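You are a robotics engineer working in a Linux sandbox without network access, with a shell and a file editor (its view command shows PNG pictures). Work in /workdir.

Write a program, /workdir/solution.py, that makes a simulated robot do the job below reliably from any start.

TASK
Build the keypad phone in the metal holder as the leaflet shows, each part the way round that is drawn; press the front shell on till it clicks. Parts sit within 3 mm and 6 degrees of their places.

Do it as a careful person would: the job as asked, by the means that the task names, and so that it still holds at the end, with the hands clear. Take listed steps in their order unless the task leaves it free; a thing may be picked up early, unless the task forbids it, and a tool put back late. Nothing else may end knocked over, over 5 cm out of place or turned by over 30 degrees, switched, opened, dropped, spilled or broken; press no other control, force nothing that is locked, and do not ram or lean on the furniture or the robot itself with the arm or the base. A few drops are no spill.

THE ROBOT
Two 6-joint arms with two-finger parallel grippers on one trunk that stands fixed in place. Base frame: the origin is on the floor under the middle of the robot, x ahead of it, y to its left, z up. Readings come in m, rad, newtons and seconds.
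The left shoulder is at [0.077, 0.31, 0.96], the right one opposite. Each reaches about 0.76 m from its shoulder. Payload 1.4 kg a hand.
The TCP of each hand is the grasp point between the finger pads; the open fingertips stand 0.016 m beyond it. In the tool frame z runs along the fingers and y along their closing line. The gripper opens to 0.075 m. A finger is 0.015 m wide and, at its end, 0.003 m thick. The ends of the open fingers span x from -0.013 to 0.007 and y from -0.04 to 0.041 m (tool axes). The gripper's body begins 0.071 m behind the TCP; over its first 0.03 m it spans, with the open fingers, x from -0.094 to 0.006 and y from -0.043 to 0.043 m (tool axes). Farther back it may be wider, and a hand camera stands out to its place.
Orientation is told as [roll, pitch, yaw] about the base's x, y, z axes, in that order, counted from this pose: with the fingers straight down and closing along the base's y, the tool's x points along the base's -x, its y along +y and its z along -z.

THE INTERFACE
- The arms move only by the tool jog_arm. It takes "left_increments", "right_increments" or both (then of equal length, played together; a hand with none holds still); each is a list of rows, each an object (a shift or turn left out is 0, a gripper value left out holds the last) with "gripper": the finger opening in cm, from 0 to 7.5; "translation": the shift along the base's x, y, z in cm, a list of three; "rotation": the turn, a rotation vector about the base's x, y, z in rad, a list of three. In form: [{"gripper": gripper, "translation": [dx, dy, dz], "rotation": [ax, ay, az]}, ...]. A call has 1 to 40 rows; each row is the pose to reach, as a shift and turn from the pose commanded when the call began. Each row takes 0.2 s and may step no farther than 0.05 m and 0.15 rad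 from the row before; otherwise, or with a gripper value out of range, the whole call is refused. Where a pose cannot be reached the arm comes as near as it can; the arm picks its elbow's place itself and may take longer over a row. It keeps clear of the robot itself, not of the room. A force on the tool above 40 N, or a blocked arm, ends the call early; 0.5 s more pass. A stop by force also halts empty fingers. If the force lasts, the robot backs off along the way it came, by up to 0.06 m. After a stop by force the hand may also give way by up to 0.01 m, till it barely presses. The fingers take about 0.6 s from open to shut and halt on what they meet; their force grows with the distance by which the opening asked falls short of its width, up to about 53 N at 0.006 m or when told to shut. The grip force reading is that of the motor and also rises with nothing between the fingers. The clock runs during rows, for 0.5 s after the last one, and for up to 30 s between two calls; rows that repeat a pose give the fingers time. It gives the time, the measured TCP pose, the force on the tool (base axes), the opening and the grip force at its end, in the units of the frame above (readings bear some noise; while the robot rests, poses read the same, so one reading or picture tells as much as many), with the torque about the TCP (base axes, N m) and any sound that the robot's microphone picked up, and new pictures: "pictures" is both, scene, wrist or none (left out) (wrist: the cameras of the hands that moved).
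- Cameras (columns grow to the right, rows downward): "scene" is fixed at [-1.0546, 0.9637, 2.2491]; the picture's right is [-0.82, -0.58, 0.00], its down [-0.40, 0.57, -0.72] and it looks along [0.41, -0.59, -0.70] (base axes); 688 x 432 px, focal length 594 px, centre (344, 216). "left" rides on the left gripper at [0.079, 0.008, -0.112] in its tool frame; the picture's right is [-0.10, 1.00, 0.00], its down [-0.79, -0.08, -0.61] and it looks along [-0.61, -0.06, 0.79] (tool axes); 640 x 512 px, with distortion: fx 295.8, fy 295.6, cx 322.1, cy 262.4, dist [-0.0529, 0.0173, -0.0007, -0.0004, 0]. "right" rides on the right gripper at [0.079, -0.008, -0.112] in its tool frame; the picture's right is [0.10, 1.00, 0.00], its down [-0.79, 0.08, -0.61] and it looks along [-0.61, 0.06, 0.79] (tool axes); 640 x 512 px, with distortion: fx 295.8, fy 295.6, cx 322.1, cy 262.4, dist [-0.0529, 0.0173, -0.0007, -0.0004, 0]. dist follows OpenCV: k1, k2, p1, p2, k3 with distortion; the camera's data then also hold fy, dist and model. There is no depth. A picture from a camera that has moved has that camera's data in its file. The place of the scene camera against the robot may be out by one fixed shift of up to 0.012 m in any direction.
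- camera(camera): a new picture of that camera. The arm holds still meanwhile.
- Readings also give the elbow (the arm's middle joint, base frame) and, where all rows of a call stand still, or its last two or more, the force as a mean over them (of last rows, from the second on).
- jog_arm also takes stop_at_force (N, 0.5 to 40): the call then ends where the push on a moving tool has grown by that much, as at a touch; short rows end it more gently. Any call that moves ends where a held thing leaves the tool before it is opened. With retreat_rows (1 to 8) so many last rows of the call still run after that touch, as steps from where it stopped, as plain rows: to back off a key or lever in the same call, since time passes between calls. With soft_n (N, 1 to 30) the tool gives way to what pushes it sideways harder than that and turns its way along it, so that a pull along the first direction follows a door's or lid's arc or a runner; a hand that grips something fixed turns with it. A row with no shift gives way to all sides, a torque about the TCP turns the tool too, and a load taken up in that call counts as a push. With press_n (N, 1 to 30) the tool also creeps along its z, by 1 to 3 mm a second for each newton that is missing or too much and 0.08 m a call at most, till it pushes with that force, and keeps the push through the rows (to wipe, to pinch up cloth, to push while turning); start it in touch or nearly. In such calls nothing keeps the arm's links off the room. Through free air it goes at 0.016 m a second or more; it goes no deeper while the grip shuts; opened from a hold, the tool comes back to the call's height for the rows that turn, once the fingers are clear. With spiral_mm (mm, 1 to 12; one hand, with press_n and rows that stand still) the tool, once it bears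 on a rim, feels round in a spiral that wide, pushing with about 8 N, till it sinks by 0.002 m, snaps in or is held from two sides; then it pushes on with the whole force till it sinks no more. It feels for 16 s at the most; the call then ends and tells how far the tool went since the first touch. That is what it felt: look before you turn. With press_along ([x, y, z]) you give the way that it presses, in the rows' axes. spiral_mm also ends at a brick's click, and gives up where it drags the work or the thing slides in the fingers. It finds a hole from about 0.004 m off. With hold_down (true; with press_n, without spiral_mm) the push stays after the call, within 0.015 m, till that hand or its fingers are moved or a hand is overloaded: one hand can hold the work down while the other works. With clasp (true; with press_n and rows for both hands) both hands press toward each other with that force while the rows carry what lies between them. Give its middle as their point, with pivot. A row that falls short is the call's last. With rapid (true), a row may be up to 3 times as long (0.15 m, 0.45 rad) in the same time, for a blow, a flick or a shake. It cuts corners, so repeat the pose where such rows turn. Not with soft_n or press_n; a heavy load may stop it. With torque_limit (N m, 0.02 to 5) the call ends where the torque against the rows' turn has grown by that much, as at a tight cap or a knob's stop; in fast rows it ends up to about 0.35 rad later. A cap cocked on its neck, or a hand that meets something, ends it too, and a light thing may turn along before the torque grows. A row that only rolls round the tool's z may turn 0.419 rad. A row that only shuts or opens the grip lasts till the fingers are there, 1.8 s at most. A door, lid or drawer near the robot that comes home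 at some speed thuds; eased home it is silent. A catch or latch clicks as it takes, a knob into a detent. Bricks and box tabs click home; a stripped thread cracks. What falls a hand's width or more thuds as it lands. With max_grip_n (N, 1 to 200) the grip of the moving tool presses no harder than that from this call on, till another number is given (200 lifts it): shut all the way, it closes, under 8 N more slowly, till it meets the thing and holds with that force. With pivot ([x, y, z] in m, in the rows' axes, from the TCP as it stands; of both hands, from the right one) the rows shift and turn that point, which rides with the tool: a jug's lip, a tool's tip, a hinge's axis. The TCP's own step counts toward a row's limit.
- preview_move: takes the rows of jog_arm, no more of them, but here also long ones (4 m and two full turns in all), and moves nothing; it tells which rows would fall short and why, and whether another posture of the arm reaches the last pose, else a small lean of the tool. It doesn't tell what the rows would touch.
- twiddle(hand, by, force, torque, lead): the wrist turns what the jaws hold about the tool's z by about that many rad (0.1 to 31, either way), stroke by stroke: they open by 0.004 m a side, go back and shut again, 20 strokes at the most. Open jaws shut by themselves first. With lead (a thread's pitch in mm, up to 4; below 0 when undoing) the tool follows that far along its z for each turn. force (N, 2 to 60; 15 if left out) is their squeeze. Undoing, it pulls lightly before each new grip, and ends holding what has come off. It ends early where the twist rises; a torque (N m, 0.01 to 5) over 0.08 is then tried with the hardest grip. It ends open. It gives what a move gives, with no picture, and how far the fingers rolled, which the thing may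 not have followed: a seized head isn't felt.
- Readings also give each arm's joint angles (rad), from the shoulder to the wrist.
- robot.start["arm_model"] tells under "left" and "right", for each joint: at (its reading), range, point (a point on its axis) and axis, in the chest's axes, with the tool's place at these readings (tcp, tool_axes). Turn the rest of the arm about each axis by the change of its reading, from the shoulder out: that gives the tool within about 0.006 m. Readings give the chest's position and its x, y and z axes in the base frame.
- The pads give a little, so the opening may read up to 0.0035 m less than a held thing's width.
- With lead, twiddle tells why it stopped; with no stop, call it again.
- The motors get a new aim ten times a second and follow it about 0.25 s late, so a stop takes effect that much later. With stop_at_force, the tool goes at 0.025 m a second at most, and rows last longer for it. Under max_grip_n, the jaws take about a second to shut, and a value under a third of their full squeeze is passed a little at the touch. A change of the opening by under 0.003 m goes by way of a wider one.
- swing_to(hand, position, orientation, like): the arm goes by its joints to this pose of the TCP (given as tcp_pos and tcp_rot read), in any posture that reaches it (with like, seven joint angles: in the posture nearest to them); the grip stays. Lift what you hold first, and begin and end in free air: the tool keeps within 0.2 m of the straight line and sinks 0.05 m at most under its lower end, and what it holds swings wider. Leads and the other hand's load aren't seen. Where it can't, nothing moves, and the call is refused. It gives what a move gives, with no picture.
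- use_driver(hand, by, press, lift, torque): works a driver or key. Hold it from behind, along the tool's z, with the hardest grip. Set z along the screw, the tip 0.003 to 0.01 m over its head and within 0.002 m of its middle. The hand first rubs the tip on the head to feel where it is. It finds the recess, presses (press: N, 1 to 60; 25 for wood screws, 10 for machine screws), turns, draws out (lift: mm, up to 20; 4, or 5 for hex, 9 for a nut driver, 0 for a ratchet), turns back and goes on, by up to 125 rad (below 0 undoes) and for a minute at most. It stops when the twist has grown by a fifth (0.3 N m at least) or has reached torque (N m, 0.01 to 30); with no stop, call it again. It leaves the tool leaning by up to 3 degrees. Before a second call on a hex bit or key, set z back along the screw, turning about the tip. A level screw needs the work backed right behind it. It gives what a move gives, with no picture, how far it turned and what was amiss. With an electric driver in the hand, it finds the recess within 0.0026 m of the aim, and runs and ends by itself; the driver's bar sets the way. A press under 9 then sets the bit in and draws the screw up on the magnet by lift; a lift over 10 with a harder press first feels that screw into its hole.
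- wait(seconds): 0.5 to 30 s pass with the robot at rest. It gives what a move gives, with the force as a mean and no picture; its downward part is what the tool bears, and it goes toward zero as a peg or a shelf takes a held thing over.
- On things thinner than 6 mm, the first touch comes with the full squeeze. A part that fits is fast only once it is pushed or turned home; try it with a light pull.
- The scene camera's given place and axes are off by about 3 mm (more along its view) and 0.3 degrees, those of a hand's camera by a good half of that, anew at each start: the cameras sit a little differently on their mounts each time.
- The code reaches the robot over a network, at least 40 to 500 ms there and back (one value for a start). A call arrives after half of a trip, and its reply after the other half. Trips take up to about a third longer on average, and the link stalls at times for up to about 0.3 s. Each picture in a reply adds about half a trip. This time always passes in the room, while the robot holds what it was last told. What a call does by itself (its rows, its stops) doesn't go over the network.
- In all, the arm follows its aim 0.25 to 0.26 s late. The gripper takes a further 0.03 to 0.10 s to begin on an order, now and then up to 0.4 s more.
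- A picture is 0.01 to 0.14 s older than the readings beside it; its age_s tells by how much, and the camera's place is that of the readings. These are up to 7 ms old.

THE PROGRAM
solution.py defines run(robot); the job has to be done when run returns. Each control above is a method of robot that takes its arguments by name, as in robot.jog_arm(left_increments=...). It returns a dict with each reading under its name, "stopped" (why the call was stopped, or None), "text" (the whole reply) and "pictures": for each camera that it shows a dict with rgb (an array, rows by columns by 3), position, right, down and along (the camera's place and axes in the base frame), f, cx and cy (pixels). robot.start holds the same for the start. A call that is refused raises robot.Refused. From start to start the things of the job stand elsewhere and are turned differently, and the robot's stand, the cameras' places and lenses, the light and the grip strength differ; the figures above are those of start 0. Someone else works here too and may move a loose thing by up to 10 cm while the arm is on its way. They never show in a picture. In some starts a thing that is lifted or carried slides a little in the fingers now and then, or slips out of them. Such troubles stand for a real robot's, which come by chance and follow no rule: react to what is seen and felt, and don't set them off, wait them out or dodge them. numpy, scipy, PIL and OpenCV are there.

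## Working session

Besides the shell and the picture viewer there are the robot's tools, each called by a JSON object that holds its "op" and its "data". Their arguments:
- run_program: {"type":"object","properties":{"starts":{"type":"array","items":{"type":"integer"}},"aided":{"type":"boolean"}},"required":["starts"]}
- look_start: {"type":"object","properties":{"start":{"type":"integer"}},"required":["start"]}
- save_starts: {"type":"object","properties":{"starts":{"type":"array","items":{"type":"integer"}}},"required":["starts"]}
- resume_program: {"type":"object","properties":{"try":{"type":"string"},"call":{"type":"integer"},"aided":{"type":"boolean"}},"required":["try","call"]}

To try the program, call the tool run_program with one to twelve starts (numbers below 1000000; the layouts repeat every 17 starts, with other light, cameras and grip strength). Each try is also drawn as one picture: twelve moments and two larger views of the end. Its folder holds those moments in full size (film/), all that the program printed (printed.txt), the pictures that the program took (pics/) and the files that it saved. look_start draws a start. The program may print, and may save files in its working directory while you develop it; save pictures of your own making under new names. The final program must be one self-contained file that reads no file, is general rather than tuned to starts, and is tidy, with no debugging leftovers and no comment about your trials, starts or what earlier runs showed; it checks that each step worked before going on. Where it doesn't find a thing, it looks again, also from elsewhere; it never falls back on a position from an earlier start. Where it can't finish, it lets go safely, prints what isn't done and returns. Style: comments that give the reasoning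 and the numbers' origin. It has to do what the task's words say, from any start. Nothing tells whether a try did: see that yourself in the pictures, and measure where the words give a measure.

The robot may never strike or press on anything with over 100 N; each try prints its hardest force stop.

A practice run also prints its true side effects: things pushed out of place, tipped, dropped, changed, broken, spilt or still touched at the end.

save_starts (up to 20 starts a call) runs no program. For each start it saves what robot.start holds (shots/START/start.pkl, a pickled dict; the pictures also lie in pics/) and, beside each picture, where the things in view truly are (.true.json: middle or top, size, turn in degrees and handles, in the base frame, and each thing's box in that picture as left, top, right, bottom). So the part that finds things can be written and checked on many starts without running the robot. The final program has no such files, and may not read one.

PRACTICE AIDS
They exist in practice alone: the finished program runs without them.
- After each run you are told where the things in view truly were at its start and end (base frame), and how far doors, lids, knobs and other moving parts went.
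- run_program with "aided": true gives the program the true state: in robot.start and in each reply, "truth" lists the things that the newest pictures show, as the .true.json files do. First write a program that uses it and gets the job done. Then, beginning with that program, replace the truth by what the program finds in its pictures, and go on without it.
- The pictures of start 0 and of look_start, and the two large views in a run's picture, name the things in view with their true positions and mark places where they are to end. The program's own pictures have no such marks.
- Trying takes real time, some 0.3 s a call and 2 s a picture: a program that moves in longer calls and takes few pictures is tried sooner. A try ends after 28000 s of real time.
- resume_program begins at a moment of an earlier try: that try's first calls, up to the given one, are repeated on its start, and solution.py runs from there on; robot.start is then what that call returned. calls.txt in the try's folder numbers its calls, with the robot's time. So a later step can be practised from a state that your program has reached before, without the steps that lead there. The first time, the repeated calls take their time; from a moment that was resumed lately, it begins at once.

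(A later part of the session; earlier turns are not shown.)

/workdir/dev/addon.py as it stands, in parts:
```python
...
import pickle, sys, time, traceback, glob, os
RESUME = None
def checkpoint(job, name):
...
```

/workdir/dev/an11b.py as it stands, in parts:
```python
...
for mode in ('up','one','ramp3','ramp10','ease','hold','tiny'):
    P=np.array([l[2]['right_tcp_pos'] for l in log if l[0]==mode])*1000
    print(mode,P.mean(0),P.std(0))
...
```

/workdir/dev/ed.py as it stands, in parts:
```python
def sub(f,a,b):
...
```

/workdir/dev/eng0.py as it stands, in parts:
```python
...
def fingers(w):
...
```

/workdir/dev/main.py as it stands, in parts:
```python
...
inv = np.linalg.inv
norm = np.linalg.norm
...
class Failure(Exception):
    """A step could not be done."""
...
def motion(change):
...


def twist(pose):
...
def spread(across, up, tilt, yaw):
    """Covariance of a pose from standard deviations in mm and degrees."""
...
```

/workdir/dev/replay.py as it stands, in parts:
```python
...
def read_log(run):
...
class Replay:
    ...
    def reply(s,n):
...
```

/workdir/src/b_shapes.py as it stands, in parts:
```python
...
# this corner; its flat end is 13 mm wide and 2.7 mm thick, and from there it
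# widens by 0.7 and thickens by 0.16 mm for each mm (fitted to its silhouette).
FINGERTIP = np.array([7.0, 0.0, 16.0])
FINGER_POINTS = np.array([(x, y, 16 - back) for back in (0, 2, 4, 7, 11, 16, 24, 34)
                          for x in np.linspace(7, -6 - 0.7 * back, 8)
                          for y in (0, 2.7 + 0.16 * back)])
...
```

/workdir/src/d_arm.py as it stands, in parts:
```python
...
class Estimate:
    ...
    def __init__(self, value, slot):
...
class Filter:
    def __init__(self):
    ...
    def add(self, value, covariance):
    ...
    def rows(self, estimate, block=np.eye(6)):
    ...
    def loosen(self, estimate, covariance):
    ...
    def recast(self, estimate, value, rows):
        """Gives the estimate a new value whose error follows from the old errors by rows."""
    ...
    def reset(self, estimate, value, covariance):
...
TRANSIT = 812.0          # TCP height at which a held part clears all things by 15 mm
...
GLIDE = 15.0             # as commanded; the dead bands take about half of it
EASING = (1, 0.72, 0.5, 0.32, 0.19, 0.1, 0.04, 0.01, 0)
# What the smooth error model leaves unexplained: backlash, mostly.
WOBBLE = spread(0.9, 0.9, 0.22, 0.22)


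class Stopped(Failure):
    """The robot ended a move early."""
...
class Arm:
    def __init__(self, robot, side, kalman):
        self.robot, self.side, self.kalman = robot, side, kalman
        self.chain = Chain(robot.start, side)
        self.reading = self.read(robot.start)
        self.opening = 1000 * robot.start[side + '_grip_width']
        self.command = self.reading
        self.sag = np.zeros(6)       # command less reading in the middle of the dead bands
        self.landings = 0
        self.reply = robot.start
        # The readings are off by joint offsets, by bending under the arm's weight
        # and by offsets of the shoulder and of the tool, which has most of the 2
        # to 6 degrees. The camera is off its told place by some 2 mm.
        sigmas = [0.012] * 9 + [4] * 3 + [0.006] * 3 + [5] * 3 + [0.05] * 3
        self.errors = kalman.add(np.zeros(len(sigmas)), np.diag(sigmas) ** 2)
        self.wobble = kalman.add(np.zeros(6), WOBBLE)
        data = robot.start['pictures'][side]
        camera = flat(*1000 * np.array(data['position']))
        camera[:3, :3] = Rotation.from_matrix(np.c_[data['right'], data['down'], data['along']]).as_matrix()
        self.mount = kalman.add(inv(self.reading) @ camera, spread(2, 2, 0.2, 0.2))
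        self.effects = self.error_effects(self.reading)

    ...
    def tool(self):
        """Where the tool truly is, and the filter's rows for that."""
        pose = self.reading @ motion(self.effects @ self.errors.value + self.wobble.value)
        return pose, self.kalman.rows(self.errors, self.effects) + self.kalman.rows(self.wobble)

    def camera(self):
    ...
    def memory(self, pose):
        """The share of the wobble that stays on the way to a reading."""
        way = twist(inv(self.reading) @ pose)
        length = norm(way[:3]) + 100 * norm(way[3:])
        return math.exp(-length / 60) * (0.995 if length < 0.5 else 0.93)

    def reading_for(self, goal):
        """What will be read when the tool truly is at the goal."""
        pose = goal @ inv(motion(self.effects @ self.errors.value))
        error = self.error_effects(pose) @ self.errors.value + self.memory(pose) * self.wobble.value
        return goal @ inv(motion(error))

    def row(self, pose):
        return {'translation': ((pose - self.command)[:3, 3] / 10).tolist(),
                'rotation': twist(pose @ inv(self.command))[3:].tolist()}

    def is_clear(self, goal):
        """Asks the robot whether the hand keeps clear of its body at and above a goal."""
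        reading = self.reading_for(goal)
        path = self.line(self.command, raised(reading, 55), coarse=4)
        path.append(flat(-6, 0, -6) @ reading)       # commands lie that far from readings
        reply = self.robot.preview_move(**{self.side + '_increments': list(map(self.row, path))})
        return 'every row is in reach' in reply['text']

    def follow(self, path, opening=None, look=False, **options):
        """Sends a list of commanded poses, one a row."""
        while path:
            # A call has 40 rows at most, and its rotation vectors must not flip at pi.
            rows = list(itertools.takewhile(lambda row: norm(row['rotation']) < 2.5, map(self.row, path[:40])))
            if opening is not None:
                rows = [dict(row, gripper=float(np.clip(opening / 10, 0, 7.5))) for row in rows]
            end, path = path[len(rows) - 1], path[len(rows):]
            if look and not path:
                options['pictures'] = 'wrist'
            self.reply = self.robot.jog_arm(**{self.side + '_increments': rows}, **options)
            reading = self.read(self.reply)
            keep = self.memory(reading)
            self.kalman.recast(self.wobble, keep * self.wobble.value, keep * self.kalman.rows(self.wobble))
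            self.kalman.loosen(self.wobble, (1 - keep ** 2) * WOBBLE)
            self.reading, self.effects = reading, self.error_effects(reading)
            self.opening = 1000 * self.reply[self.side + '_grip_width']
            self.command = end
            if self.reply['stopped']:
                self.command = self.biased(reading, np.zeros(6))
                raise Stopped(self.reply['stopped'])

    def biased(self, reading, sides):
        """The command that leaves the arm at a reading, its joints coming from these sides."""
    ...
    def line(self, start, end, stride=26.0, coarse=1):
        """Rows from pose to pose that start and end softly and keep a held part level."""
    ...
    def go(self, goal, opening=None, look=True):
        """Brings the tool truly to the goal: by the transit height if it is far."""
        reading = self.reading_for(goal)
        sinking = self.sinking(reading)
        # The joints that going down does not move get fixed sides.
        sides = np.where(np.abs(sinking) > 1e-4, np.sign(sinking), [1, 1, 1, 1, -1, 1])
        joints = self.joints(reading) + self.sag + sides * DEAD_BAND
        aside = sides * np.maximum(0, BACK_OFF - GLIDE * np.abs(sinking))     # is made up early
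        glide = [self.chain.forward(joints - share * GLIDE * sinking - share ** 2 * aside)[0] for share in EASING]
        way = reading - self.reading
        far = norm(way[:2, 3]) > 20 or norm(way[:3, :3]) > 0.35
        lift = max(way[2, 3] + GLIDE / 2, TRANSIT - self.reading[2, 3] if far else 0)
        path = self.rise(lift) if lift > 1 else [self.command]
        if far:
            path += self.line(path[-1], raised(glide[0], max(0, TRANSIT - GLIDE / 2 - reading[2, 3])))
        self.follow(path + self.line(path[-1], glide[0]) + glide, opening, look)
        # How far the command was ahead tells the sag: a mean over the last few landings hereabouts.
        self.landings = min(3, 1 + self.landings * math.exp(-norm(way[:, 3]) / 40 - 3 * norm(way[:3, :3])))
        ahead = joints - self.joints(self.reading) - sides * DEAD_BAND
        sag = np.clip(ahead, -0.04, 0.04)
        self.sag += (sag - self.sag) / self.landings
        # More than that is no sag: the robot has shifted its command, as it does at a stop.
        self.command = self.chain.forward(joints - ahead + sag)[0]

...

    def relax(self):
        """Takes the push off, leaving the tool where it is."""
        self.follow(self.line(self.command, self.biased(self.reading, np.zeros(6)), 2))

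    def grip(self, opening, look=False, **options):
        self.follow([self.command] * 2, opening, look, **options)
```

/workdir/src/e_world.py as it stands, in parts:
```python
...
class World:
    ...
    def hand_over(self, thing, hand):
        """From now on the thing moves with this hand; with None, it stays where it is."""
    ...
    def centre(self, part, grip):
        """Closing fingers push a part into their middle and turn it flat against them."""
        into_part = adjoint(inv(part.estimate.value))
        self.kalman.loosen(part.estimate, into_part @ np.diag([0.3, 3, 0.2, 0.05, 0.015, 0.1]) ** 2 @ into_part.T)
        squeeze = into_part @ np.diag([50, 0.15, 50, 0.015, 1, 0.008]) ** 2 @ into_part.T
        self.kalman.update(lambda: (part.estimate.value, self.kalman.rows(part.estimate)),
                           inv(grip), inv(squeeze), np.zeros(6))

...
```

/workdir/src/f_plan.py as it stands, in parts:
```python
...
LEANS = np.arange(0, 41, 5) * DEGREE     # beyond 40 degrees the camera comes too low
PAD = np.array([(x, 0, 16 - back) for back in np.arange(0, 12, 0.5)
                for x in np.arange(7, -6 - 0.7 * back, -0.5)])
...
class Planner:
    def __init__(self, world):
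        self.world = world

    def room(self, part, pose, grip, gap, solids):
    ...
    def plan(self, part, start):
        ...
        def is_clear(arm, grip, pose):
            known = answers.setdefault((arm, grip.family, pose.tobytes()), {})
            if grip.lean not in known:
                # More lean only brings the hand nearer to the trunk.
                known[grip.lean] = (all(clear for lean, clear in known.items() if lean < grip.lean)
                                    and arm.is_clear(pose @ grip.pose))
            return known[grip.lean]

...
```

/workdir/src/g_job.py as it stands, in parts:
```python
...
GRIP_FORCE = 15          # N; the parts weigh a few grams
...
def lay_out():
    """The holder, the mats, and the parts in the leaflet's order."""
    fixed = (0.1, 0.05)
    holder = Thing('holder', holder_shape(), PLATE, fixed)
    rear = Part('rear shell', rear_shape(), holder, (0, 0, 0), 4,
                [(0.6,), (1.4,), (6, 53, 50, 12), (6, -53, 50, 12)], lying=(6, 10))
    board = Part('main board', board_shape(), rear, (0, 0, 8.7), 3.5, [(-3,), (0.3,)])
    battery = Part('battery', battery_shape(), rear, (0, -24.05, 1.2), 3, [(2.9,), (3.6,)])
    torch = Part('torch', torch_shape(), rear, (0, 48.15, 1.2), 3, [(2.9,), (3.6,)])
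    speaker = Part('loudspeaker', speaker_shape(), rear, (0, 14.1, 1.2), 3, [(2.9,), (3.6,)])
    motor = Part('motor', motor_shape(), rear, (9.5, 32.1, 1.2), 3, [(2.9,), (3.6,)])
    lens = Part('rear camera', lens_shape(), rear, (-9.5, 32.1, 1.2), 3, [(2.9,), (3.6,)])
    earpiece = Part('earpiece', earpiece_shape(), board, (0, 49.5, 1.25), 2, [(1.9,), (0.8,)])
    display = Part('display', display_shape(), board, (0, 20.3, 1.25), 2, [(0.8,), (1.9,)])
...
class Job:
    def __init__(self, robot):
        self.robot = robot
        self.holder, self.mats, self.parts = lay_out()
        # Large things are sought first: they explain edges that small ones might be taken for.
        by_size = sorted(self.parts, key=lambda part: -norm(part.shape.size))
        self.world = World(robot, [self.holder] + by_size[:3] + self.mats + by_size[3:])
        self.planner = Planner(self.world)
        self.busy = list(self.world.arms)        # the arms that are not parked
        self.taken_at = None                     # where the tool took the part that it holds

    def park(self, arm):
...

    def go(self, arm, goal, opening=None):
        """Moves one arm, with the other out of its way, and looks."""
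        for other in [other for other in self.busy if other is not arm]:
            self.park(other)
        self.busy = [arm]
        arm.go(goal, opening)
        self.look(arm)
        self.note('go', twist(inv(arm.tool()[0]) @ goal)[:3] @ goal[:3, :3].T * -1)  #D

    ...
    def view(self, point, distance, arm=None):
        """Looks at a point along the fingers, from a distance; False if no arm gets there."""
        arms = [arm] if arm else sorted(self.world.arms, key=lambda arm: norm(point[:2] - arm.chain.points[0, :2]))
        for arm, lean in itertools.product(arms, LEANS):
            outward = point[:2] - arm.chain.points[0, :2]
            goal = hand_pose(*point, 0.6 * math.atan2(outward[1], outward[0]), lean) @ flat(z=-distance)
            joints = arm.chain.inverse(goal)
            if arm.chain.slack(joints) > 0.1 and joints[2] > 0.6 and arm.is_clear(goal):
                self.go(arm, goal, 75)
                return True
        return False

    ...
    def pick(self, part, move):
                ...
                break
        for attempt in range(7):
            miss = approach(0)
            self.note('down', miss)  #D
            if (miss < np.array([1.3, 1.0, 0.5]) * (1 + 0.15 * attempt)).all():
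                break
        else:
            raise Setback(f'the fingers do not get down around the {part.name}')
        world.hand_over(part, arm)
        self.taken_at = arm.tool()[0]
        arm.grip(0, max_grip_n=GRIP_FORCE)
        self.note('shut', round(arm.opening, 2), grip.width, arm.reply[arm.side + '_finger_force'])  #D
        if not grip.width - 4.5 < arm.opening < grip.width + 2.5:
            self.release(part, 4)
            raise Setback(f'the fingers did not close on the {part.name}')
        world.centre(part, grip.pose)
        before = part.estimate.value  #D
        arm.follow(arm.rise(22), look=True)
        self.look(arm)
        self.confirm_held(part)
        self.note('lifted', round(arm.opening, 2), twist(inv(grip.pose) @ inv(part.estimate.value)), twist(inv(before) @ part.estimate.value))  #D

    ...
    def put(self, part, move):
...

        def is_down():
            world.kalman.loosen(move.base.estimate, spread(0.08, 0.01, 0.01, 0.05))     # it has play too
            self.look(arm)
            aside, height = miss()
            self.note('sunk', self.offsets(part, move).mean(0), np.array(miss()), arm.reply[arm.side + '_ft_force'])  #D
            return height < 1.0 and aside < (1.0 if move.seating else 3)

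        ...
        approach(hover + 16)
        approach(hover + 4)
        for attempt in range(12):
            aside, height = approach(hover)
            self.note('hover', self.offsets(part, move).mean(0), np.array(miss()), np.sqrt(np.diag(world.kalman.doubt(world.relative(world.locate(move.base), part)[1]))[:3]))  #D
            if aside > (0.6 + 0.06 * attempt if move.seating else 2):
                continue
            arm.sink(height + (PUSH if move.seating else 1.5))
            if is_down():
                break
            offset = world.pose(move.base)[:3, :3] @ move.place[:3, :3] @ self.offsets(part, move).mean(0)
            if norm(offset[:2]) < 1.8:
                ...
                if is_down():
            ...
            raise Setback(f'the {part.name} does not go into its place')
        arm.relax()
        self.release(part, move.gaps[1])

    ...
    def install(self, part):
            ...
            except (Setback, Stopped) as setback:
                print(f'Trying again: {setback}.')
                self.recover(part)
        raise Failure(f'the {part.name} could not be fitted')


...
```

```bash
cd /workdir/dev; cat > an13.py <<'EOF'
from replay import *
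for run in ('013_start29','013_start26'):
    d,L=read_log(run)
    for i,(n,name,k,r,t) in enumerate(L):
        if 'max_grip_n' in k:
            s='left' if 'left_increments' in k else 'right'
            p=L[i-1][3]
            print(run,n,s,(np.array(r[s+'_tcp_pos'])-p[s+'_tcp_pos'])*1000,(np.array(r[s+'_tcp_rot'])-p[s+'_tcp_rot'])*1000,r[s+'_ft_force'],p[s+'_ft_force'],round(r['time']-p['time'],1))
    print([ (n,r['stopped']) for n,name,k,r,t in L if r.get('stopped')])
EOF
python an13.py; grep -E "^\[(12[0-9]|13[0-9]|14[0-9]|15[0-3]) " ../runs/013_start26/notes.txt | cut -c1-200
```

```text
013_start29 39 right [ 0.6 -0.9 -1.6] [ 0.  3. -4.] [-3.1, -2.9, 3.1] [0.7, -0.6, 0.7] 2.3
013_start29 80 right [-0.4  0.1 -0.5] [-2.  5.  3.] [-1.1, -1.1, -0.7] [-0.2, -0.3, 0.4] 2.2
013_start29 116 right [-1.8 -0.1 -2.5] [2. 2. 0.] [0.0, 1.8, 0.7] [-0.4, -0.2, -0.1] 2.4
013_start29 164 right [ 0.1  0.9 -0.9] [ 1.  1. -2.] [0.7, 0.7, 0.4] [-0.5, -1.6, 0.7] 2.1
013_start29 202 right [-0.4  0.1 -0.7] [0. 4. 1.] [-0.6, -1.7, 0.4] [0.1, -0.2, 0.4] 2.2
013_start29 348 left [ 0.8 -0.4 -0.6] [-4.  3.  6.] [-0.7, 0.4, 0.1] [0.2, 1.1, 0.7] 2.3
[]
013_start26 30 right [-0.3 -0.2 -2. ] [0. 4. 0.] [-1.3, -0.9, 0.0] [0.3, -0.1, 1.3] 2.2
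013_start26 70 right [ 0.2  0.2 -0.4] [ 2. -1.  0.] [-1.6, -2.0, 0.5] [-0.5, 0.2, 0.6] 2.1
013_start26 115 right [-0.2  0.1 -0.5] [0. 0. 0.] [1.8, -0.1, 1.3] [-0.5, -0.3, 1.0] 2.1
013_start26 143 right [ 0.   1.5 -0.2] [ 1. -4. -1.] [-2.6, -1.6, 1.0] [0.7, -0.4, 0.7] 2.3
013_start26 251 left [-1.   0.1 -2.4] [-1.  0.  2.] [-1.3, -0.5, 0.0] [-0.1, 0.4, 1.3] 2.0
[(126, 'stopped in row 5 (right hand): the held thing left the tool; the commanded pose is now the measured one')]
[120 408s r] go [-0.73 -0.59  0.42] | holder:0.89/0 front :0.83/1 rear s:0.93/0 left m:1.00/0 right :1.00/0
[120 408s r] hover [ 0.53 -0.83  5.92] [1.04 5.92] [0.13 0.18 0.17] | holder:0.89/0 front :0.83/1 rear s:0.93/0 left m:1.00/0 right :1.00/0
[121 412s r] go [-0.34  0.26 -0.11] | holder:0.90/0 front :0.86/0 rear s:0.90/0 left m:1.00/0 right :1.00/0
[121 412s r] hover [-0.24 -0.32  5.41] [0.53 5.41] [0.13 0.17 0.17] | holder:0.90/0 front :0.86/0 rear s:0.90/0 left m:1.00/0 right :1.00/0
[122 415s r] sunk [-0.33 -0.33  1.98] [0.6  1.98] [-0.3, -0.1, 2.7] | holder:0.93/0 front :0.85/0 rear s:0.93/0 left m:1.00/0 right :1.00/0
[123 419s r] sunk [-0.21 -0.31  1.95] [0.45 1.95] [-0.7, -0.3, 4.2] | holder:0.93/10 front :0.84/1 rear s:0.93/0 left m:1.00/0 right :1.00/0
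[124 423s r] go [ 0.61 -1.82 -0.77] | holder:0.89/4 front :0.84/2 rear s:0.89/0 left m:1.00/0 right :1.00/0
[124 423s r] hover [1.94 0.5  4.74] [2.12 4.74] [0.13 0.17 0.16] | holder:0.89/4 front :0.84/2 rear s:0.89/0 left m:1.00/0 right :1.00/0
[125 427s r] go [-1.07 -0.47 -1.27] | holder:0.94/1 front :0.84/0 rear s:0.91/0 left m:1.00/0 right :1.00/0
[125 427s r] hover [ 0.49 -1.12  4.23] [1.26 4.23] [0.13 0.16 0.16] | holder:0.94/1 front :0.84/0 rear s:0.91/0 left m:1.00/0 right :1.00/0
[127 433s r] go [-0.17 -0.   -3.17] | holder:1.00/0 front :0.84/1 main b:0.85/0 left m:1.00/0 right :1.00/0 keypad:0.64/0
[128 437s r] go [1.4  1.21 0.36] | holder:1.00/1 front :0.87/1 main b:0.84/0 left m:0.95/0 right :1.00/0 keypad:0.65/0
[129 440s r] go [-0.83  0.   -0.79] | holder:0.99/0 front :0.84/1 main b:0.87/0 left m:1.00/0 right :1.00/0 keypad:0.67/0
[133 444s r] PLAN rear shell right lean 30 tip 0.6 width 52.0 gaps (4.5, 4.5) to holder 0 yaw 0 cost 1.4 | holder:1.00/0 front :0.87/1 main b:0.87/0 left m:0.98/0 right :1.00/0 keypad:0.66/0
[134 449s r] go [-0.97 -0.02 -0.47] | holder:0.88/1 front :0.90/0 main b:0.86/0 left m:1.00/0 right :0.96/0
[134 449s r] found rear shell [510.85 -17.34 750.35] -90.0 0.8 {'outline': np.float64(0.9591836734693877), 'rim': np.float64(0.9545454545454546), 'pockets': np.float64(0.9629629629629629)} | holder:0.
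[137 452s r] PLAN rear shell right lean 20 tip 0.6 width 52.0 gaps (4.5, 4.5) to holder 0 yaw 0 cost 1.6 | holder:0.92/0 front :0.87/1 rear s:0.97/1 main b:0.85/0 left m:1.00/0 right :0.84/0 keypad:0.
[138 457s r] go [ 0.71  0.09 -2.05] | holder:0.96/0 front :0.89/0 rear s:0.98/1 left m:0.97/0 right :1.00/0 keypad:0.88/3 motor:0.78/1
[139 460s r] go [ 0.53 -0.82  1.58] | holder:0.94/0 front :0.86/0 rear s:0.95/1 left m:1.00/0 right :1.00/0 motor:0.78/1
[140 463s r] go [ 0.6   0.68 -0.25] | holder:0.91/1 front :0.83/0 rear s:0.94/0 left m:1.00/0 right :1.00/0
[140 463s r] hover [0.58 0.69 5.7 ] | holder:0.91/1 front :0.83/0 rear s:0.94/0 left m:1.00/0 right :1.00/0
[141 467s r] go [-0.29  0.23  1.54] | holder:0.91/0 front :0.85/0 rear s:0.92/1 left m:1.00/0 right :1.00/0
[141 467s r] down [0.22 0.24 1.53] | holder:0.91/0 front :0.85/0 rear s:0.92/1 left m:1.00/0 right :1.00/0
[142 470s r] go [-0.64 -0.5   0.38] | holder:0.90/1 front :0.85/0 rear s:0.94/1 left m:1.00/0 right :1.00/0
[142 470s r] down [0.72 0.49 0.39] | holder:0.90/1 front :0.85/0 rear s:0.94/1 left m:1.00/0 right :1.00/0
[143 473s r] shut 51.6 52.0 12.6 | holder:0.90/1 front :0.85/0 rear s:0.94/1 left m:1.00/0 right :1.00/0
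[144 475s r] lifted 51.6 [ 0.27  0.   -0.53  0.   -0.    0.  ] [-0.05 -0.3  -0.04 -0.    0.    0.  ] | holder:0.98/1 front :0.86/0 rear s:0.90/1 left m:1.00/0 right :1.00/0 motor:0.70/0
[145 478s r] go [-0.83 -0.99  1.22] | holder:0.97/1 front :0.88/2 rear s:0.90/0 left m:1.00/0 right :1.00/0
[146 482s r] go [ 0.88  0.11 -1.07] | holder:0.95/0 front :0.83/0 rear s:0.91/0 left m:1.00/0 right :1.00/0
[147 486s r] go [-0.41  0.06 -1.37] | holder:0.92/0 front :0.85/0 rear s:0.92/0 left m:1.00/0 right :1.00/0
[147 486s r] hover [-0.06 -0.45  4.14] [0.48 4.14] [0.13 0.19 0.18] | holder:0.92/0 front :0.85/0 rear s:0.92/0 left m:1.00/0 right :1.00/0
[148 488s r] sunk [-0.19 -0.41  0.43] [0.5  0.43] [-2.4, -2.4, 2.0] | holder:0.93/1 front :0.85/0 rear s:0.93/0 left m:1.00/0 right :1.00/0
[153 499s r] go [-0.24 -0.33  0.72] | holder:0.97/0 front :0.93/0 rear s:0.96/2 left m:0.97/1 batter:1.00/1
[153 499s r] SEAT rear shell [-0.2  -0.4   0.39] 0.49 [0.52 0.35 0.25 0.43] | holder:0.97/0 front :0.93/0 rear s:0.96/2 left m:0.97/1 batter:1.00/1
```

```bash
cd /workdir/dev; cat > an13b.py <<'EOF'
from replay import *
import collections,re
for run,a,b in (('013_start29',343,372),('013_start26',245,270)):
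    d,L=read_log(run)
    for n,name,k,r,t in L[a:b]:
        if name=='preview_move':
            s=list(k)[0]; print(n,s[:5],len(k[s]),np.array(k[s][-1]['translation']),np.array(k[s][-1]['rotation']),r['text'][:330].replace('\n',' / '))
EOF
python an13b.py | cut -c1-420 | head -24;  grep -E "^\[(24[4-9]|25[0-9]|26[0-9]) " ../runs/013_start26/notes.txt | cut -c1-200
```

```text
357 left_ 6 [-0.15 -0.06 -3.43] [-0.07  0.01  1.58] every row is in reach
358 left_ 4 [  5.73 -21.88  -3.41] [-0.04  0.02  0.43] left hand would fall short: row 2, 3, 4 (row 2: the arm would meet the other arm; short by 0.095 m and 0.175 rad; no clear posture reaches the last pose from here)
359 left_ 6 [-0.17 -0.17 -3.37] [-0.03 -0.08  1.58] every row is in reach
360 left_ 2 [-0.7  -0.17 -3.58] [0.03 0.08 0.01] every row is in reach
361 left_ 5 [  5.37 -21.52  -3.6 ] [ 0.09  0.04 -1.14] left hand would fall short: row 2, 3, 4, 5 (row 2: the arm would meet the other arm; short by 0.049 m and 0.262 rad; no clear posture reaches the last pose from here)
362 left_ 6 [-0.14  0.06 -3.51] [-0.1   0.1   1.58] every row is in reach
363 left_ 4 [  5.79 -21.85  -3.53] [-0.02  0.11  0.43] left hand would fall short: row 2, 3, 4 (row 2: the arm would meet the other arm; short by 0.099 m and 0.192 rad; no clear posture reaches the last pose from here)
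364 left_ 2 [-0.77 -0.08 -3.33] [-0.04 -0.08  0.01] every row is in reach
365 left_ 2 [-0.7  -0.13 -3.37] [-0.    0.    0.01] every row is in reach
366 left_ 2 [-0.66 -0.23 -3.73] [0.07 0.16 0.01] every row is in reach
367 left_ 5 [  5.33 -21.6   -3.72] [ 0.16  0.09 -1.14] left hand would fall short: row 2, 3, 4, 5 (row 2: the arm would meet the other arm; short by 0.054 m and 0.279 rad; no clear posture reaches the last pose from here)
368 left_ 6 [-0.2  -0.27 -3.33] [ 0.   -0.16  1.58] every row is in reach
369 left_ 6 [-0.13  0.17 -3.62] [-0.13  0.19  1.57] every row is in reach
370 left_ 4 [  5.85 -21.83  -3.67] [-0.    0.19  0.43] left hand would fall short: row 2, 3, 4 (row 2: the arm would meet the other arm; short by 0.1 m and 0.209 rad; no clear posture reaches the last pose from here)
371 left_ 7 [-0.25 -0.39 -3.32] [ 0.03 -0.25  1.58] every row is in reach
260 left_ 6 [-0.76  1.68 -3.56] [-0.11 -0.13 -1.57] every row is in reach
261 left_ 3 [  3.63 -17.82  -3.74] [ 0.03 -0.14 -0.45] left hand would fall short: row 1, 2, 3 (row 1: the arm would meet the other arm; short by 0.039 m and 0.105 rad; no clear posture reaches the last pose from here; it does with the tool turned by [0.017, -0.524, 0.0] rad about the base axes)
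262 left_ 7 [-0.76  1.69 -3.6 ] [-0.15 -0.22 -1.56] every row is in reach
263 left_ 6 [-0.77  1.68 -3.53] [-0.08 -0.04 -1.57] every row is in reach
264 left_ 3 [  3.61 -17.81  -3.71] [ 0.01 -0.05 -0.45] left hand would fall short: row 1, 2, 3 (row 1: the arm would meet the other arm; short by 0.039 m and 0.087 rad; no clear posture reaches the last pose from here; it does with the tool turned by [0.017, -0.524, 0.0] rad about the base axes)
265 left_ 7 [-0.78  1.73 -3.66] [-0.18 -0.31 -1.55] every row is in reach
266 right 4 [ -8.07  20.57 -15.45] [ 0.12 -0.38  0.1 ] right hand would fall short: row 2, 3, 4 (row 2: the arm would meet the other arm; short by 0.093 m and 0.175 rad; no clear posture reaches the last pose from here; it does with the tool turned by [-0.052, -0.227, -0.105] rad about the base axes)
267 left_ 7 [-0.79  1.77 -3.72] [-0.21 -0.41 -1.54] every row is in reach
268 right 4 [ -8.   20.6 -15.4] [ 0.08 -0.3   0.1 ] right hand would fall short: row 2, 3, 4 (row 2: the arm would meet the other arm; short by 0.095 m and 0.122 rad; no clear posture reaches the last pose from here)
[244 499s r] PLAN battery left lean 10 tip 2.9 width 52.0 gaps (4.5, 4.5) to left mat -66 yaw -88 cost 0.8 | holder:0.97/0 front :0.93/0 rear s:0.96/2 left m:0.97/1 batter:1.00/1
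[246 538s l] go [-3.5   2.19  6.12] | holder:0.93/10 rear s:0.59/0 left m:1.00/1 batter:0.95/4 rear c:1.00/1 motor:0.95/0
[247 541s l] go [ 1.11  1.61 -0.31] | holder:1.00/0 rear s:1.00/0 left m:1.00/1 batter:0.96/1 rear c:0.96/1
[248 544s l] go [ 0.03 -1.11  0.23] | holder:1.00/0 left m:1.00/0 batter:0.96/1 rear c:0.94/1
[248 544s l] hover [1.03 0.01 7.02] | holder:1.00/0 left m:1.00/0 batter:0.96/1 rear c:0.94/1
[249 548s l] go [ 0.02 -0.69  0.61] | left m:1.00/0 batter:0.98/1 rear c:0.96/0
[249 548s l] down [0.71 0.02 0.63] | left m:1.00/0 batter:0.98/1 rear c:0.96/0
[250 551s l] go [ 0.24 -1.08  0.54] | left m:1.00/1 batter:0.98/2 rear c:0.94/0
[250 551s l] down [1.13 0.18 0.53] | left m:1.00/1 batter:0.98/2 rear c:0.94/0
[251 553s l] shut 51.2 52.0 12.6 | left m:1.00/1 batter:0.98/2 rear c:0.94/0
[252 555s l] slid [-0.32  0.19  1.34 -0.   -0.01  0.  ] | holder:1.00/0 left m:1.00/2 batter:0.95/0 rear c:0.96/0
[252 555s l] lifted 51.2 [-0.32  0.19  1.34 -0.   -0.01  0.  ] [-0.3   0.24  1.81  0.   -0.    0.  ] | holder:1.00/0 left m:1.00/2 batter:0.95/0 rear c:0.96/0
[253 564s l] go [ 4.21 -1.47  0.17] | holder:0.85/1 rear s:0.98/0 left m:1.00/4 batter:0.98/1
[254 567s l] go [-0.88 -0.52  0.56] | holder:0.85/0 rear s:0.95/0 left m:1.00/1 batter:0.98/1
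[255 570s l] go [ 0.43 -0.   -1.01] | holder:0.85/0 left m:1.00/1 batter:0.96/0
[255 570s l] hover [-0.33  0.31  0.53] [0.47 0.53] [0.39 0.27 0.39] | holder:0.85/0 left m:1.00/1 batter:0.96/0
[256 573s l] sunk [-0.49  0.56  0.34] [0.76 0.34] [-0.7, -0.1, 1.7] | holder:0.85/0 left m:1.00/1 batter:0.96/0
```

```bash
cd /workdir/dev; cat > an13c.py <<'EOF'
from replay import *
for run,a,b in (('013_start29',212,358),('013_start26',152,262)):
    d,L=read_log(run)
    for n,name,k,r,t in L[a:b]:
        if name!='preview_move':
            s=list(k)[0]; print(n,s[:5],len(k[s]),np.array(k[s][-1]['translation']),np.array(r['left_tcp_pos'])*1000,np.array(r['right_tcp_pos'])*1000,r['text'][:90].replace('\n',' / '))
EOF
python an13c.py | cut -c1-250 | head -8
```

```text
213 right 25 [-0.48 -0.43 -1.08] [290.8 433.7 917.5] [397.9  82.8 795.3] time: 666.9 / left_tcp_pos: [0.2908, 0.4337, 0.9175] / left_tcp_rot: [0.002, -0.033, 0.084] / le
343 right 40 [-11.37 -51.78  12.42] [290.8 433.7 917.5] [399.5  82.9 895.2] time: 710.9 / left_tcp_pos: [0.2908, 0.4337, 0.9175] / left_tcp_rot: [0.002, -0.033, 0.084] / le
344 left_ 31 [  2.01 -14.2   -9.73] [310.9 292.2 820.2] [399.   82.4 894.2] time: 718.1 / left_tcp_pos: [0.3109, 0.2922, 0.8202] / left_tcp_rot: [-0.045, -0.175, 1.662] / l
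345 left_ 11 [ 0.75 -0.04 -3.52] [319.6 293.4 786.6] [399.   82.5 894.2] time: 721.4 / left_tcp_pos: [0.3196, 0.2934, 0.7866] / left_tcp_rot: [-0.054, -0.164, 1.662] / l
346 left_ 11 [-0.12 -0.04 -0.67] [317.3 292.4 779.3] [399.1  82.5 894.2] time: 724.7 / left_tcp_pos: [0.3173, 0.2924, 0.7793] / left_tcp_rot: [-0.054, -0.164, 1.653] / l
347 left_ 11 [ 0.04 -0.07 -0.67] [317.2 291.1 772.8] [399.1  82.5 894.2] time: 727.9 / left_tcp_pos: [0.3172, 0.2911, 0.7728] / left_tcp_rot: [-0.052, -0.162, 1.654] / l
348 left_ 2 [0. 0. 0.] [318.  290.7 772.2] [399.1  82.5 894.2] time: 730.2 / left_tcp_pos: [0.318, 0.2907, 0.7722] / left_tcp_rot: [-0.056, -0.159, 1.66] / lef
349 left_ 5 [0.27 0.06 2.62] [319.7 291.2 796.1] [399.1  82.5 894.2] time: 732.0 / left_tcp_pos: [0.3197, 0.2912, 0.7961] / left_tcp_rot: [-0.065, -0.159, 1.662] / l
```

View /workdir/runs/013_start26/film.png

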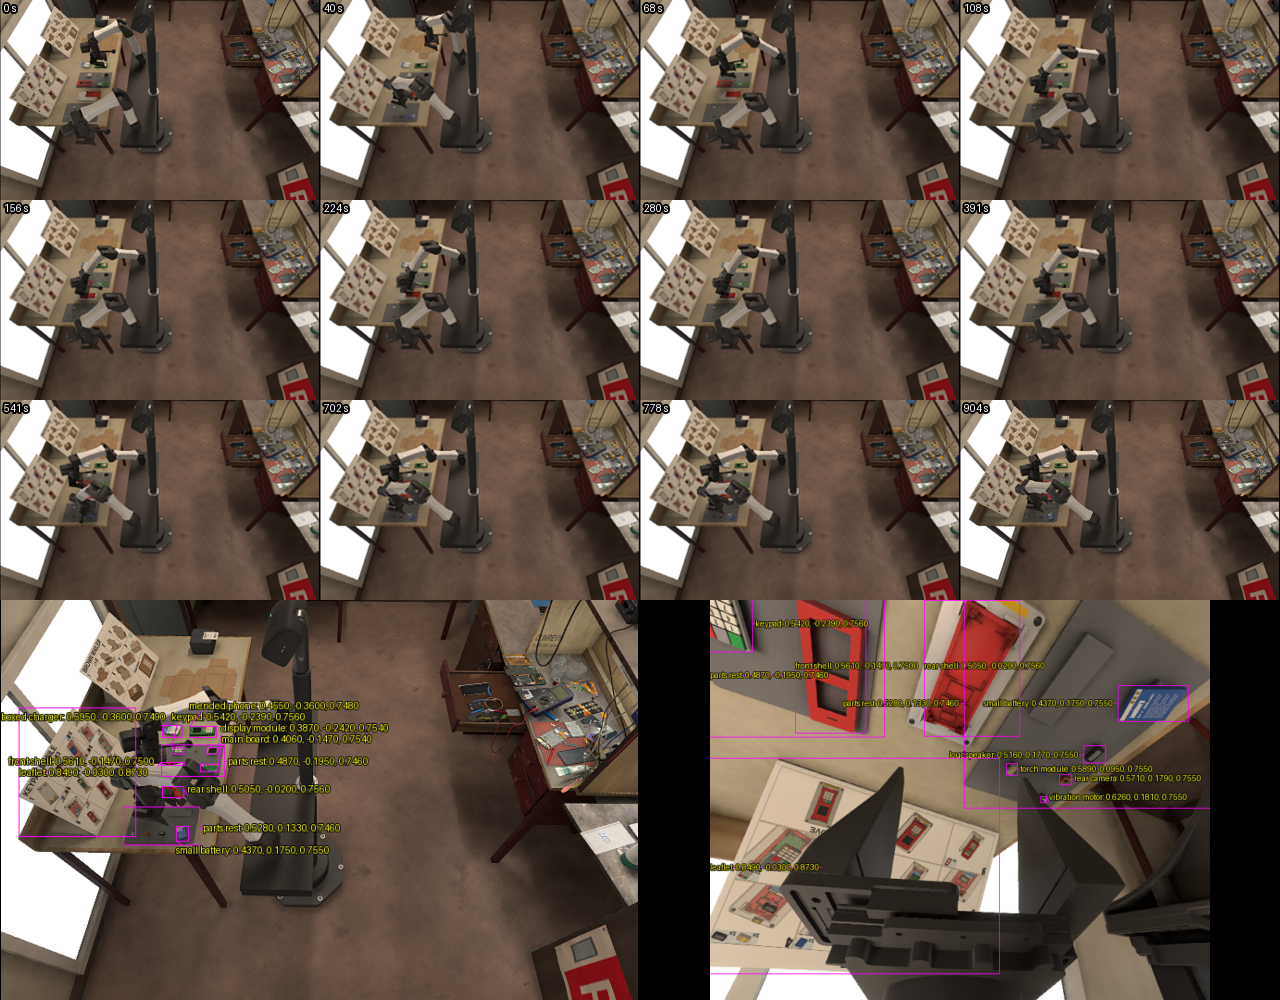

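```bash
cd /workdir/dev; python - <<'EOF'
from replay import *
d,L=read_log('013_start29')
n,name,k,r,t=L[343]; print(r['text'][-900:]); print(r['stopped'])
for x in k['right_increments']: print(np.array(x['translation']),np.array(x['rotation']))
EOF
```

```text
.2908, 0.4337, 0.9175]
left_tcp_rot: [0.002, -0.033, 0.084]
left_ft_force: [0.1, -0.7, -0.4]
left_wrist_torque: [0.01, 0.0, 0.0]
left_grip_width: 0.0749
left_finger_force: 0.1
left_joint angles: [-0.469, 0.134, 0.0, 1.927, 1.049, 1.56, -0.386]
left_elbow: [0.1091, 0.325, 1.2221]
right_tcp_pos: [0.3995, 0.0829, 0.8952]
right_tcp_rot: [-0.01, -0.218, 0.543]
right_ft_force: [-0.9, -1.0, -0.6]
right_wrist_torque: [0.03, 0.04, 0.0]
right_grip_width: 0.0749
right_finger_force: 0.1
right_joint angles: [0.845, 1.182, 0.0, 0.309, 1.445, 1.644, 0.295]
right_elbow: [0.2362, -0.1021, 1.06]
right hand out of reach, approached as far as the arm can: row 8 (row 8: the arm can't take that pose from this posture; short by 0.027 m and 0.0 rad)
right joints allow a turn about the tool's z of: [1.745, 0.0]
chest position: [-0.0, 0.0002, 0.9601]
chest axes: [[1.0, 0.0, 0.0], [0.0, 1.0, 0.0], [0.0, 0.0, 1.0]]
None
[ 0.27 -0.01  0.97] [ 0.01 -0.01 -0.  ]
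[ 0.27 -0.01  1.28] [ 0.01 -0.01 -0.  ]
[ 0.27 -0.01  1.86] [ 0.01 -0.01 -0.  ]
[ 0.27 -0.01  2.17] [ 0.01 -0.01 -0.  ]
[ 0.27 -0.01  3.4 ] [ 0.01 -0.01 -0.  ]
[ 0.27 -0.01  6.33] [ 0.01 -0.01 -0.  ]
[ 0.27 -0.01  9.83] [ 0.01 -0.01 -0.  ]
[ 0.27 -0.01 12.77] [ 0.01 -0.01 -0.  ]
[ 0.27 -0.01 14.  ] [ 0.01 -0.01 -0.  ]
[ 0.19 -0.35 14.  ] [ 0.   -0.01 -0.  ]
[-0.04 -1.34 14.  ] [ 0.   -0.01 -0.01]
[-0.39 -2.91 14.01] [-0.   -0.   -0.03]
[-0.87 -4.98 14.02] [-0.01  0.   -0.05]
[-1.44 -7.5  14.03] [-0.01  0.01 -0.07]
[ -2.1  -10.39  14.05] [-0.02  0.02 -0.1 ]
[ -2.83 -13.58  14.06] [-0.02  0.03 -0.13]
[ -3.61 -17.01  14.08] [-0.03  0.05 -0.17]
[ -4.43 -20.61  14.09] [-0.04  0.06 -0.2 ]
[ -5.27 -24.31  14.11] [-0.04  0.07 -0.24]
[ -6.13 -28.05  14.13] [-0.05  0.09 -0.27]
[ -6.97 -31.75  14.14] [-0.05  0.1  -0.31]
[ -7.79 -35.35  14.16] [-0.06  0.11 -0.34]
[ -8.57 -38.78  14.18] [-0.06  0.13 -0.38]
[ -9.3  -41.98  14.19] [-0.07  0.14 -0.41]
[ -9.96 -44.86  14.2 ] [-0.07  0.15 -0.44]
[-10.53 -47.38  14.21] [-0.07  0.16 -0.46]
[-11.01 -49.45  14.22] [-0.07  0.17 -0.48]
[-11.36 -51.02  14.23] [-0.07  0.18 -0.49]
[-11.59 -52.01  14.24] [-0.07  0.18 -0.5 ]
[-11.67 -52.35  14.24] [-0.07  0.18 -0.51]
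[-11.67 -52.35  14.24] [-0.07  0.18 -0.51]
[-11.67 -52.35  14.24] [-0.07  0.18 -0.51]
[-11.52 -52.08  13.66] [-0.07  0.19 -0.51]
[-11.44 -51.93  13.25] [-0.06  0.19 -0.5 ]
[-11.4  -51.84  12.93] [-0.06  0.19 -0.5 ]
[-11.38 -51.81  12.72] [-0.06  0.19 -0.5 ]
[-11.37 -51.79  12.57] [-0.06  0.19 -0.5 ]
[-11.37 -51.79  12.48] [-0.06  0.19 -0.5 ]
[-11.37 -51.78  12.44] [-0.06  0.19 -0.5 ]
[-11.37 -51.78  12.42] [-0.06  0.19 -0.5 ]
```

```bash
cd /workdir; grep -A32 "PLAN loudspeaker" runs/010_start12/printed.txt | grep -v " go " | cut -c1-230; cat > /tmp/e5.py <<'EOF'
import sys; sys.path.insert(0,'/workdir/dev')
from ed import sub
sub('b_shapes.py',"""# widens by 0.7 and thickens by 0.16 mm for each mm (fitted to its silhouette).
FINGERTIP = np.array([7.0, 0.0, 16.0])
FINGER_POINTS = np.array([(x, y, 16 - back) for back""","""# widens by 0.7 and thickens by 0.16 mm for each mm (fitted to its silhouette).
# It touches a floor 1.3 mm sooner than the silhouette says.
FINGERTIP = np.array([7.0, 0.0, 17.3])
FINGER_POINTS = np.array([(x, y, FINGERTIP[2] - back) for back""")
sub('f_plan.py',"(x, 0, 16 - back)","(x, 0, FINGERTIP[2] - back)")
sub('d_arm.py',"""# What the smooth error model leaves unexplained: backlash, mostly.
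WOBBLE = spread(0.9, 0.9, 0.22, 0.22)
""","""# What the smooth error model leaves unexplained: a part that changes over some
# 60 mm of way, and the backlash, which is new after every move.
WARP = spread(0.8, 0.8, 0.2, 0.2)
WOBBLE = spread(0.4, 0.35, 0.07, 0.07)
""")
sub('d_arm.py',"""        self.wobble = kalman.add(np.zeros(6), WOBBLE)
""","""        self.warp, self.wobble = kalman.add(np.zeros(6), WARP), kalman.add(np.zeros(6), WOBBLE)
""")
sub('d_arm.py',"""        pose = self.reading @ motion(self.effects @ self.errors.value + self.wobble.value)
        return pose, self.kalman.rows(self.errors, self.effects) + self.kalman.rows(self.wobble)
""","""        rows = self.kalman.rows
        pose = self.reading @ motion(self.effects @ self.errors.value + self.warp.value + self.wobble.value)
        return pose, rows(self.errors, self.effects) + rows(self.warp) + rows(self.wobble)
""")
sub('d_arm.py','''        """The share of the wobble that stays on the way to a reading."""
        way = twist(inv(self.reading) @ pose)
        length = norm(way[:3]) + 100 * norm(way[3:])
        return math.exp(-length / 60) * (0.995 if length < 0.5 else 0.93)
''','''        """The share of the warp that stays on the way to a reading."""
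        way = twist(inv(self.reading) @ pose)
        return math.exp(-((norm(way[:3]) + 100 * norm(way[3:]) + 5) / 60) ** 2)
''')
sub('d_arm.py',"self.memory(pose) * self.wobble.value","self.memory(pose) * self.warp.value")
sub('d_arm.py',"""    def follow(self, path, opening=None, look=False, **options):
        \"\"\"Sends a list of commanded poses, one a row.\"\"\"
""","""    def follow(self, path, opening=None, look=False, wobble=2.0, **options):
        \"\"\"Sends a list of commanded poses, one a row. Wobble is a multiple of a landing's.\"\"\"
""")
sub('d_arm.py',"""            self.kalman.recast(self.wobble, keep * self.wobble.value, keep * self.kalman.rows(self.wobble))
            self.kalman.loosen(self.wobble, (1 - keep ** 2) * WOBBLE)
""","""            self.kalman.recast(self.warp, keep * self.warp.value, keep * self.kalman.rows(self.warp))
            self.kalman.loosen(self.warp, (1 - keep ** 2) * WARP)
            if wobble:
                self.kalman.reset(self.wobble, np.zeros(6), wobble ** 2 * WOBBLE)
""")
sub('d_arm.py',"""            if self.reply['stopped']:
                self.command = self.biased(reading, np.zeros(6))
                raise Stopped(self.reply['stopped'])
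""","""            if self.reply['stopped'] or 'out of reach' in self.reply['text']:
                self.command, self.landings = self.biased(reading, np.zeros(6)), 0
                raise Stopped(self.reply['stopped'] or f'the {self.side} arm fell short')
""")
sub('d_arm.py',"""        lift = max(way[2, 3] + GLIDE / 2, TRANSIT - self.reading[2, 3] if far else 0)
""","""        lift = TRANSIT - self.reading[2, 3] if far else min(way[2, 3] + GLIDE / 2, 25)
""")
sub('d_arm.py',"+ glide, opening, look)","+ glide, opening, look, wobble=1)")
sub('d_arm.py','''    def relax(self):
        """Takes the push off, leaving the tool where it is."""
        self.follow(self.line(self.command, self.biased(self.reading, np.zeros(6)), 2))

    def grip(self, opening, look=False, **options):
        self.follow([self.command] * 2, opening, look, **options)
''','''    def grip(self, opening, **options):
        """Works the fingers. First any push is taken off, or their shaking lets the arm creep."""
        rest = self.biased(self.reading, np.zeros(6))
        self.follow(self.line(self.command, rest, 3), wobble=0)
        self.follow([rest] * 2, opening, wobble=0, **options)
''')
sub('g_job.py',"        arm.relax()\n","")
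sub('g_job.py',"""        world.hand_over(part, arm)
        self.taken_at = arm.tool()[0]
        arm.grip(0, max_grip_n=GRIP_FORCE)
""","""        arm.grip(0, max_grip_n=GRIP_FORCE)
        world.hand_over(part, arm)
        self.taken_at = arm.tool()[0]
""")
sub('e_world.py',"np.diag([0.3, 3, 0.2, 0.05, 0.015, 0.1])","np.diag([0.5, 3, 0.4, 0.05, 0.015, 0.1])")
sub('g_job.py',"""        def is_down():
""","""        def is_down(limit):
""")
sub('g_job.py',"return height < 1.0 and aside","return height < limit and aside")
sub('g_job.py',"""            if is_down():
                break
            offset""","""            if is_down(1.0):
                break
            offset""")
sub('g_job.py',"""                if is_down():
                    break
""","""                # Below the chamfer, what holds it up is the fingertips: it will drop the rest.
                if is_down(max(1.0, part.entry - 1.3)):
                    break
""")
sub('g_job.py','''    def go(self, arm, goal, opening=None):
        """Moves one arm, with the other out of its way, and looks."""
        for other in [other for other in self.busy if other is not arm]:
            self.park(other)
        self.busy = [arm]
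''','''    def make_way(self, arm):
        for other in [other for other in self.busy if other is not arm]:
            self.park(other)

    def is_clear(self, arm, goal):
        self.make_way(arm)
        return arm.is_clear(goal)

    def go(self, arm, goal, opening=None):
        """Moves one arm, with the other out of its way, and looks."""
        self.make_way(arm)
        self.busy = [arm]
''')
sub('g_job.py',"joints[2] > 0.6 and arm.is_clear(goal)","joints[2] > 0.6 and self.is_clear(arm, goal)")
sub('g_job.py',"Planner(self.world)","Planner(self.world, self.is_clear)")
sub('f_plan.py',"""    def __init__(self, world):
        self.world = world
""","""    def __init__(self, world, is_clear):
        self.world, self.is_clear = world, is_clear
""")
sub('f_plan.py',"and arm.is_clear(pose @ grip.pose))","and self.is_clear(arm, pose @ grip.pose))")
sub('g_job.py',"""                print(f'Trying again: {setback}.')
""","""                print(f'Trying again: {setback}.')
                self.setbacks = getattr(self, 'setbacks', 0) + 1  #D
                if self.setbacks > LIMIT: raise Failure('too many setbacks')  #D
""")
sub('g_job.py',"[(0.6,), (1.4,), (6, 53","[(0.9,), (1.6,), (6, 53")
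EOF
python /tmp/e5.py; sed -i 's/^RESUME = None/RESUME = None\nLIMIT = 1/' dev/addon.py; bash dev/mk.sh
```

```text
[478 470s l] PLAN loudspeaker left lean 10 tip 2.9 width 23.5 gap 4.5 to rear shell 180 yaw -90 cost 1.4 | holder:0.97/2 front :0.88/0 rear s:0.98/5 main b:0.82/0 left m:0.95/0 batter:1.00/3 keypad:0.75/2 torch:0.91/1
[481 483s l] hover [-0.95 -0.12  6.64] | left m:1.00/2 loudsp:0.98/2 rear c:1.00/1
[482 486s l] down [-1.03  0.8  -0.92] | left m:1.00/1 loudsp:0.99/1 rear c:1.00/1
[483 488s l] down [1.62 0.36 0.64] | left m:1.00/1 loudsp:0.96/3 rear c:0.98/1
[484 490s l] down [ 1.34  0.79 -0.65] | left m:1.00/1 loudsp:0.98/1 rear c:0.98/0
[485 493s l] down [-0.24 -0.38  0.08] | left m:1.00/1 loudsp:0.98/1 rear c:1.00/0
[486 494s l] shut 23.3 23.5 14.0 | left m:1.00/1 loudsp:0.98/1 rear c:1.00/0
[487 496s l] lifted 23.3 [-1.03  0.02 -0.04  0.   -0.   -0.  ] [ 0.03  0.82 -0.13  0.02 -0.   -0.  ] | rear s:1.00/1 left m:0.99/7 loudsp:0.99/4 rear c:1.00/0
[490 508s l] hover [0.42 1.24 3.87] [1.35 3.87] [0.12 0.24 0.26] | holder:0.98/1 front :1.00/0 rear s:0.93/6 main b:0.87/0 left m:1.00/0 right :1.00/0 batter:1.00/2 keypad:0.75/1 loudsp:0.63/2 torch:0.98/1
[491 511s l] hover [-0.02 -1.67  5.69] [1.7  5.69] [0.12 0.24 0.26] | holder:0.98/3 front :1.00/1 rear s:0.92/3 main b:0.78/0 left m:1.00/0 right :1.00/0 batter:1.00/2 keypad:0.73/1 loudsp:0.85/2 torch:0.85/1
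[492 514s l] hover [-0.51 -1.68  6.74] [1.83 6.74] [0.11 0.23 0.26] | holder:0.98/2 front :1.00/0 rear s:0.93/4 main b:0.87/0 left m:1.00/0 right :1.00/0 batter:1.00/2 keypad:0.73/1 loudsp:0.91/2 torch:1.00/1
[493 516s l] hover [-0.25  1.73  3.62] [1.78 3.62] [0.11 0.23 0.25] | holder:0.97/1 front :0.97/0 rear s:0.92/3 main b:0.83/0 left m:1.00/1 right :1.00/1 batter:1.00/2 keypad:0.68/1 loudsp:0.78/2 torch:0.82/1
[494 519s l] hover [0.46 0.2  4.48] [0.51 4.48] [0.1  0.23 0.25] | holder:0.97/2 front :1.00/0 rear s:0.91/4 main b:0.81/0 left m:1.00/1 right :1.00/0 batter:1.00/2 keypad:0.71/1 loudsp:0.88/1 torch:1.00/1
[495 521s l] sunk [0.24 0.28 1.43] [0.38 1.43] [-0.2, 0.9, 0.3] | holder:0.97/0 front :1.00/0 rear s:0.95/3 main b:0.78/0 left m:1.00/0 right :1.00/0 batter:1.00/2 keypad:0.75/1 loudsp:0.87/1 torch:0.93/1
[496 524s l] sunk [0.24 0.28 0.81] [0.38 0.81] [-0.8, 0.4, 3.0] | holder:0.96/3 front :0.97/0 rear s:0.92/3 main b:0.80/0 left m:1.00/0 right :1.00/0 batter:1.00/1 keypad:0.70/1 loudsp:0.91/0 torch:0.91/2
[500 531s l] seat loudspeaker [0.18 0.56 0.4 ] 0.63 [-0.05  0.77  0.86  0.03] | holder:0.97/4 front :0.89/1 rear s:0.93/3 main b:0.87/1 left m:1.00/0 right :1.00/0 batter:1.00/1 keypad:0.70/0 loudsp:0.84/1 torch:0.97/0 earpie:0.86
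Traceback (most recent call last):
  File "solution.py", line 1496, in run
    try: _run(Recorder(robot))
         ~~~~^^^^^^^^^^^^^^^^^
```

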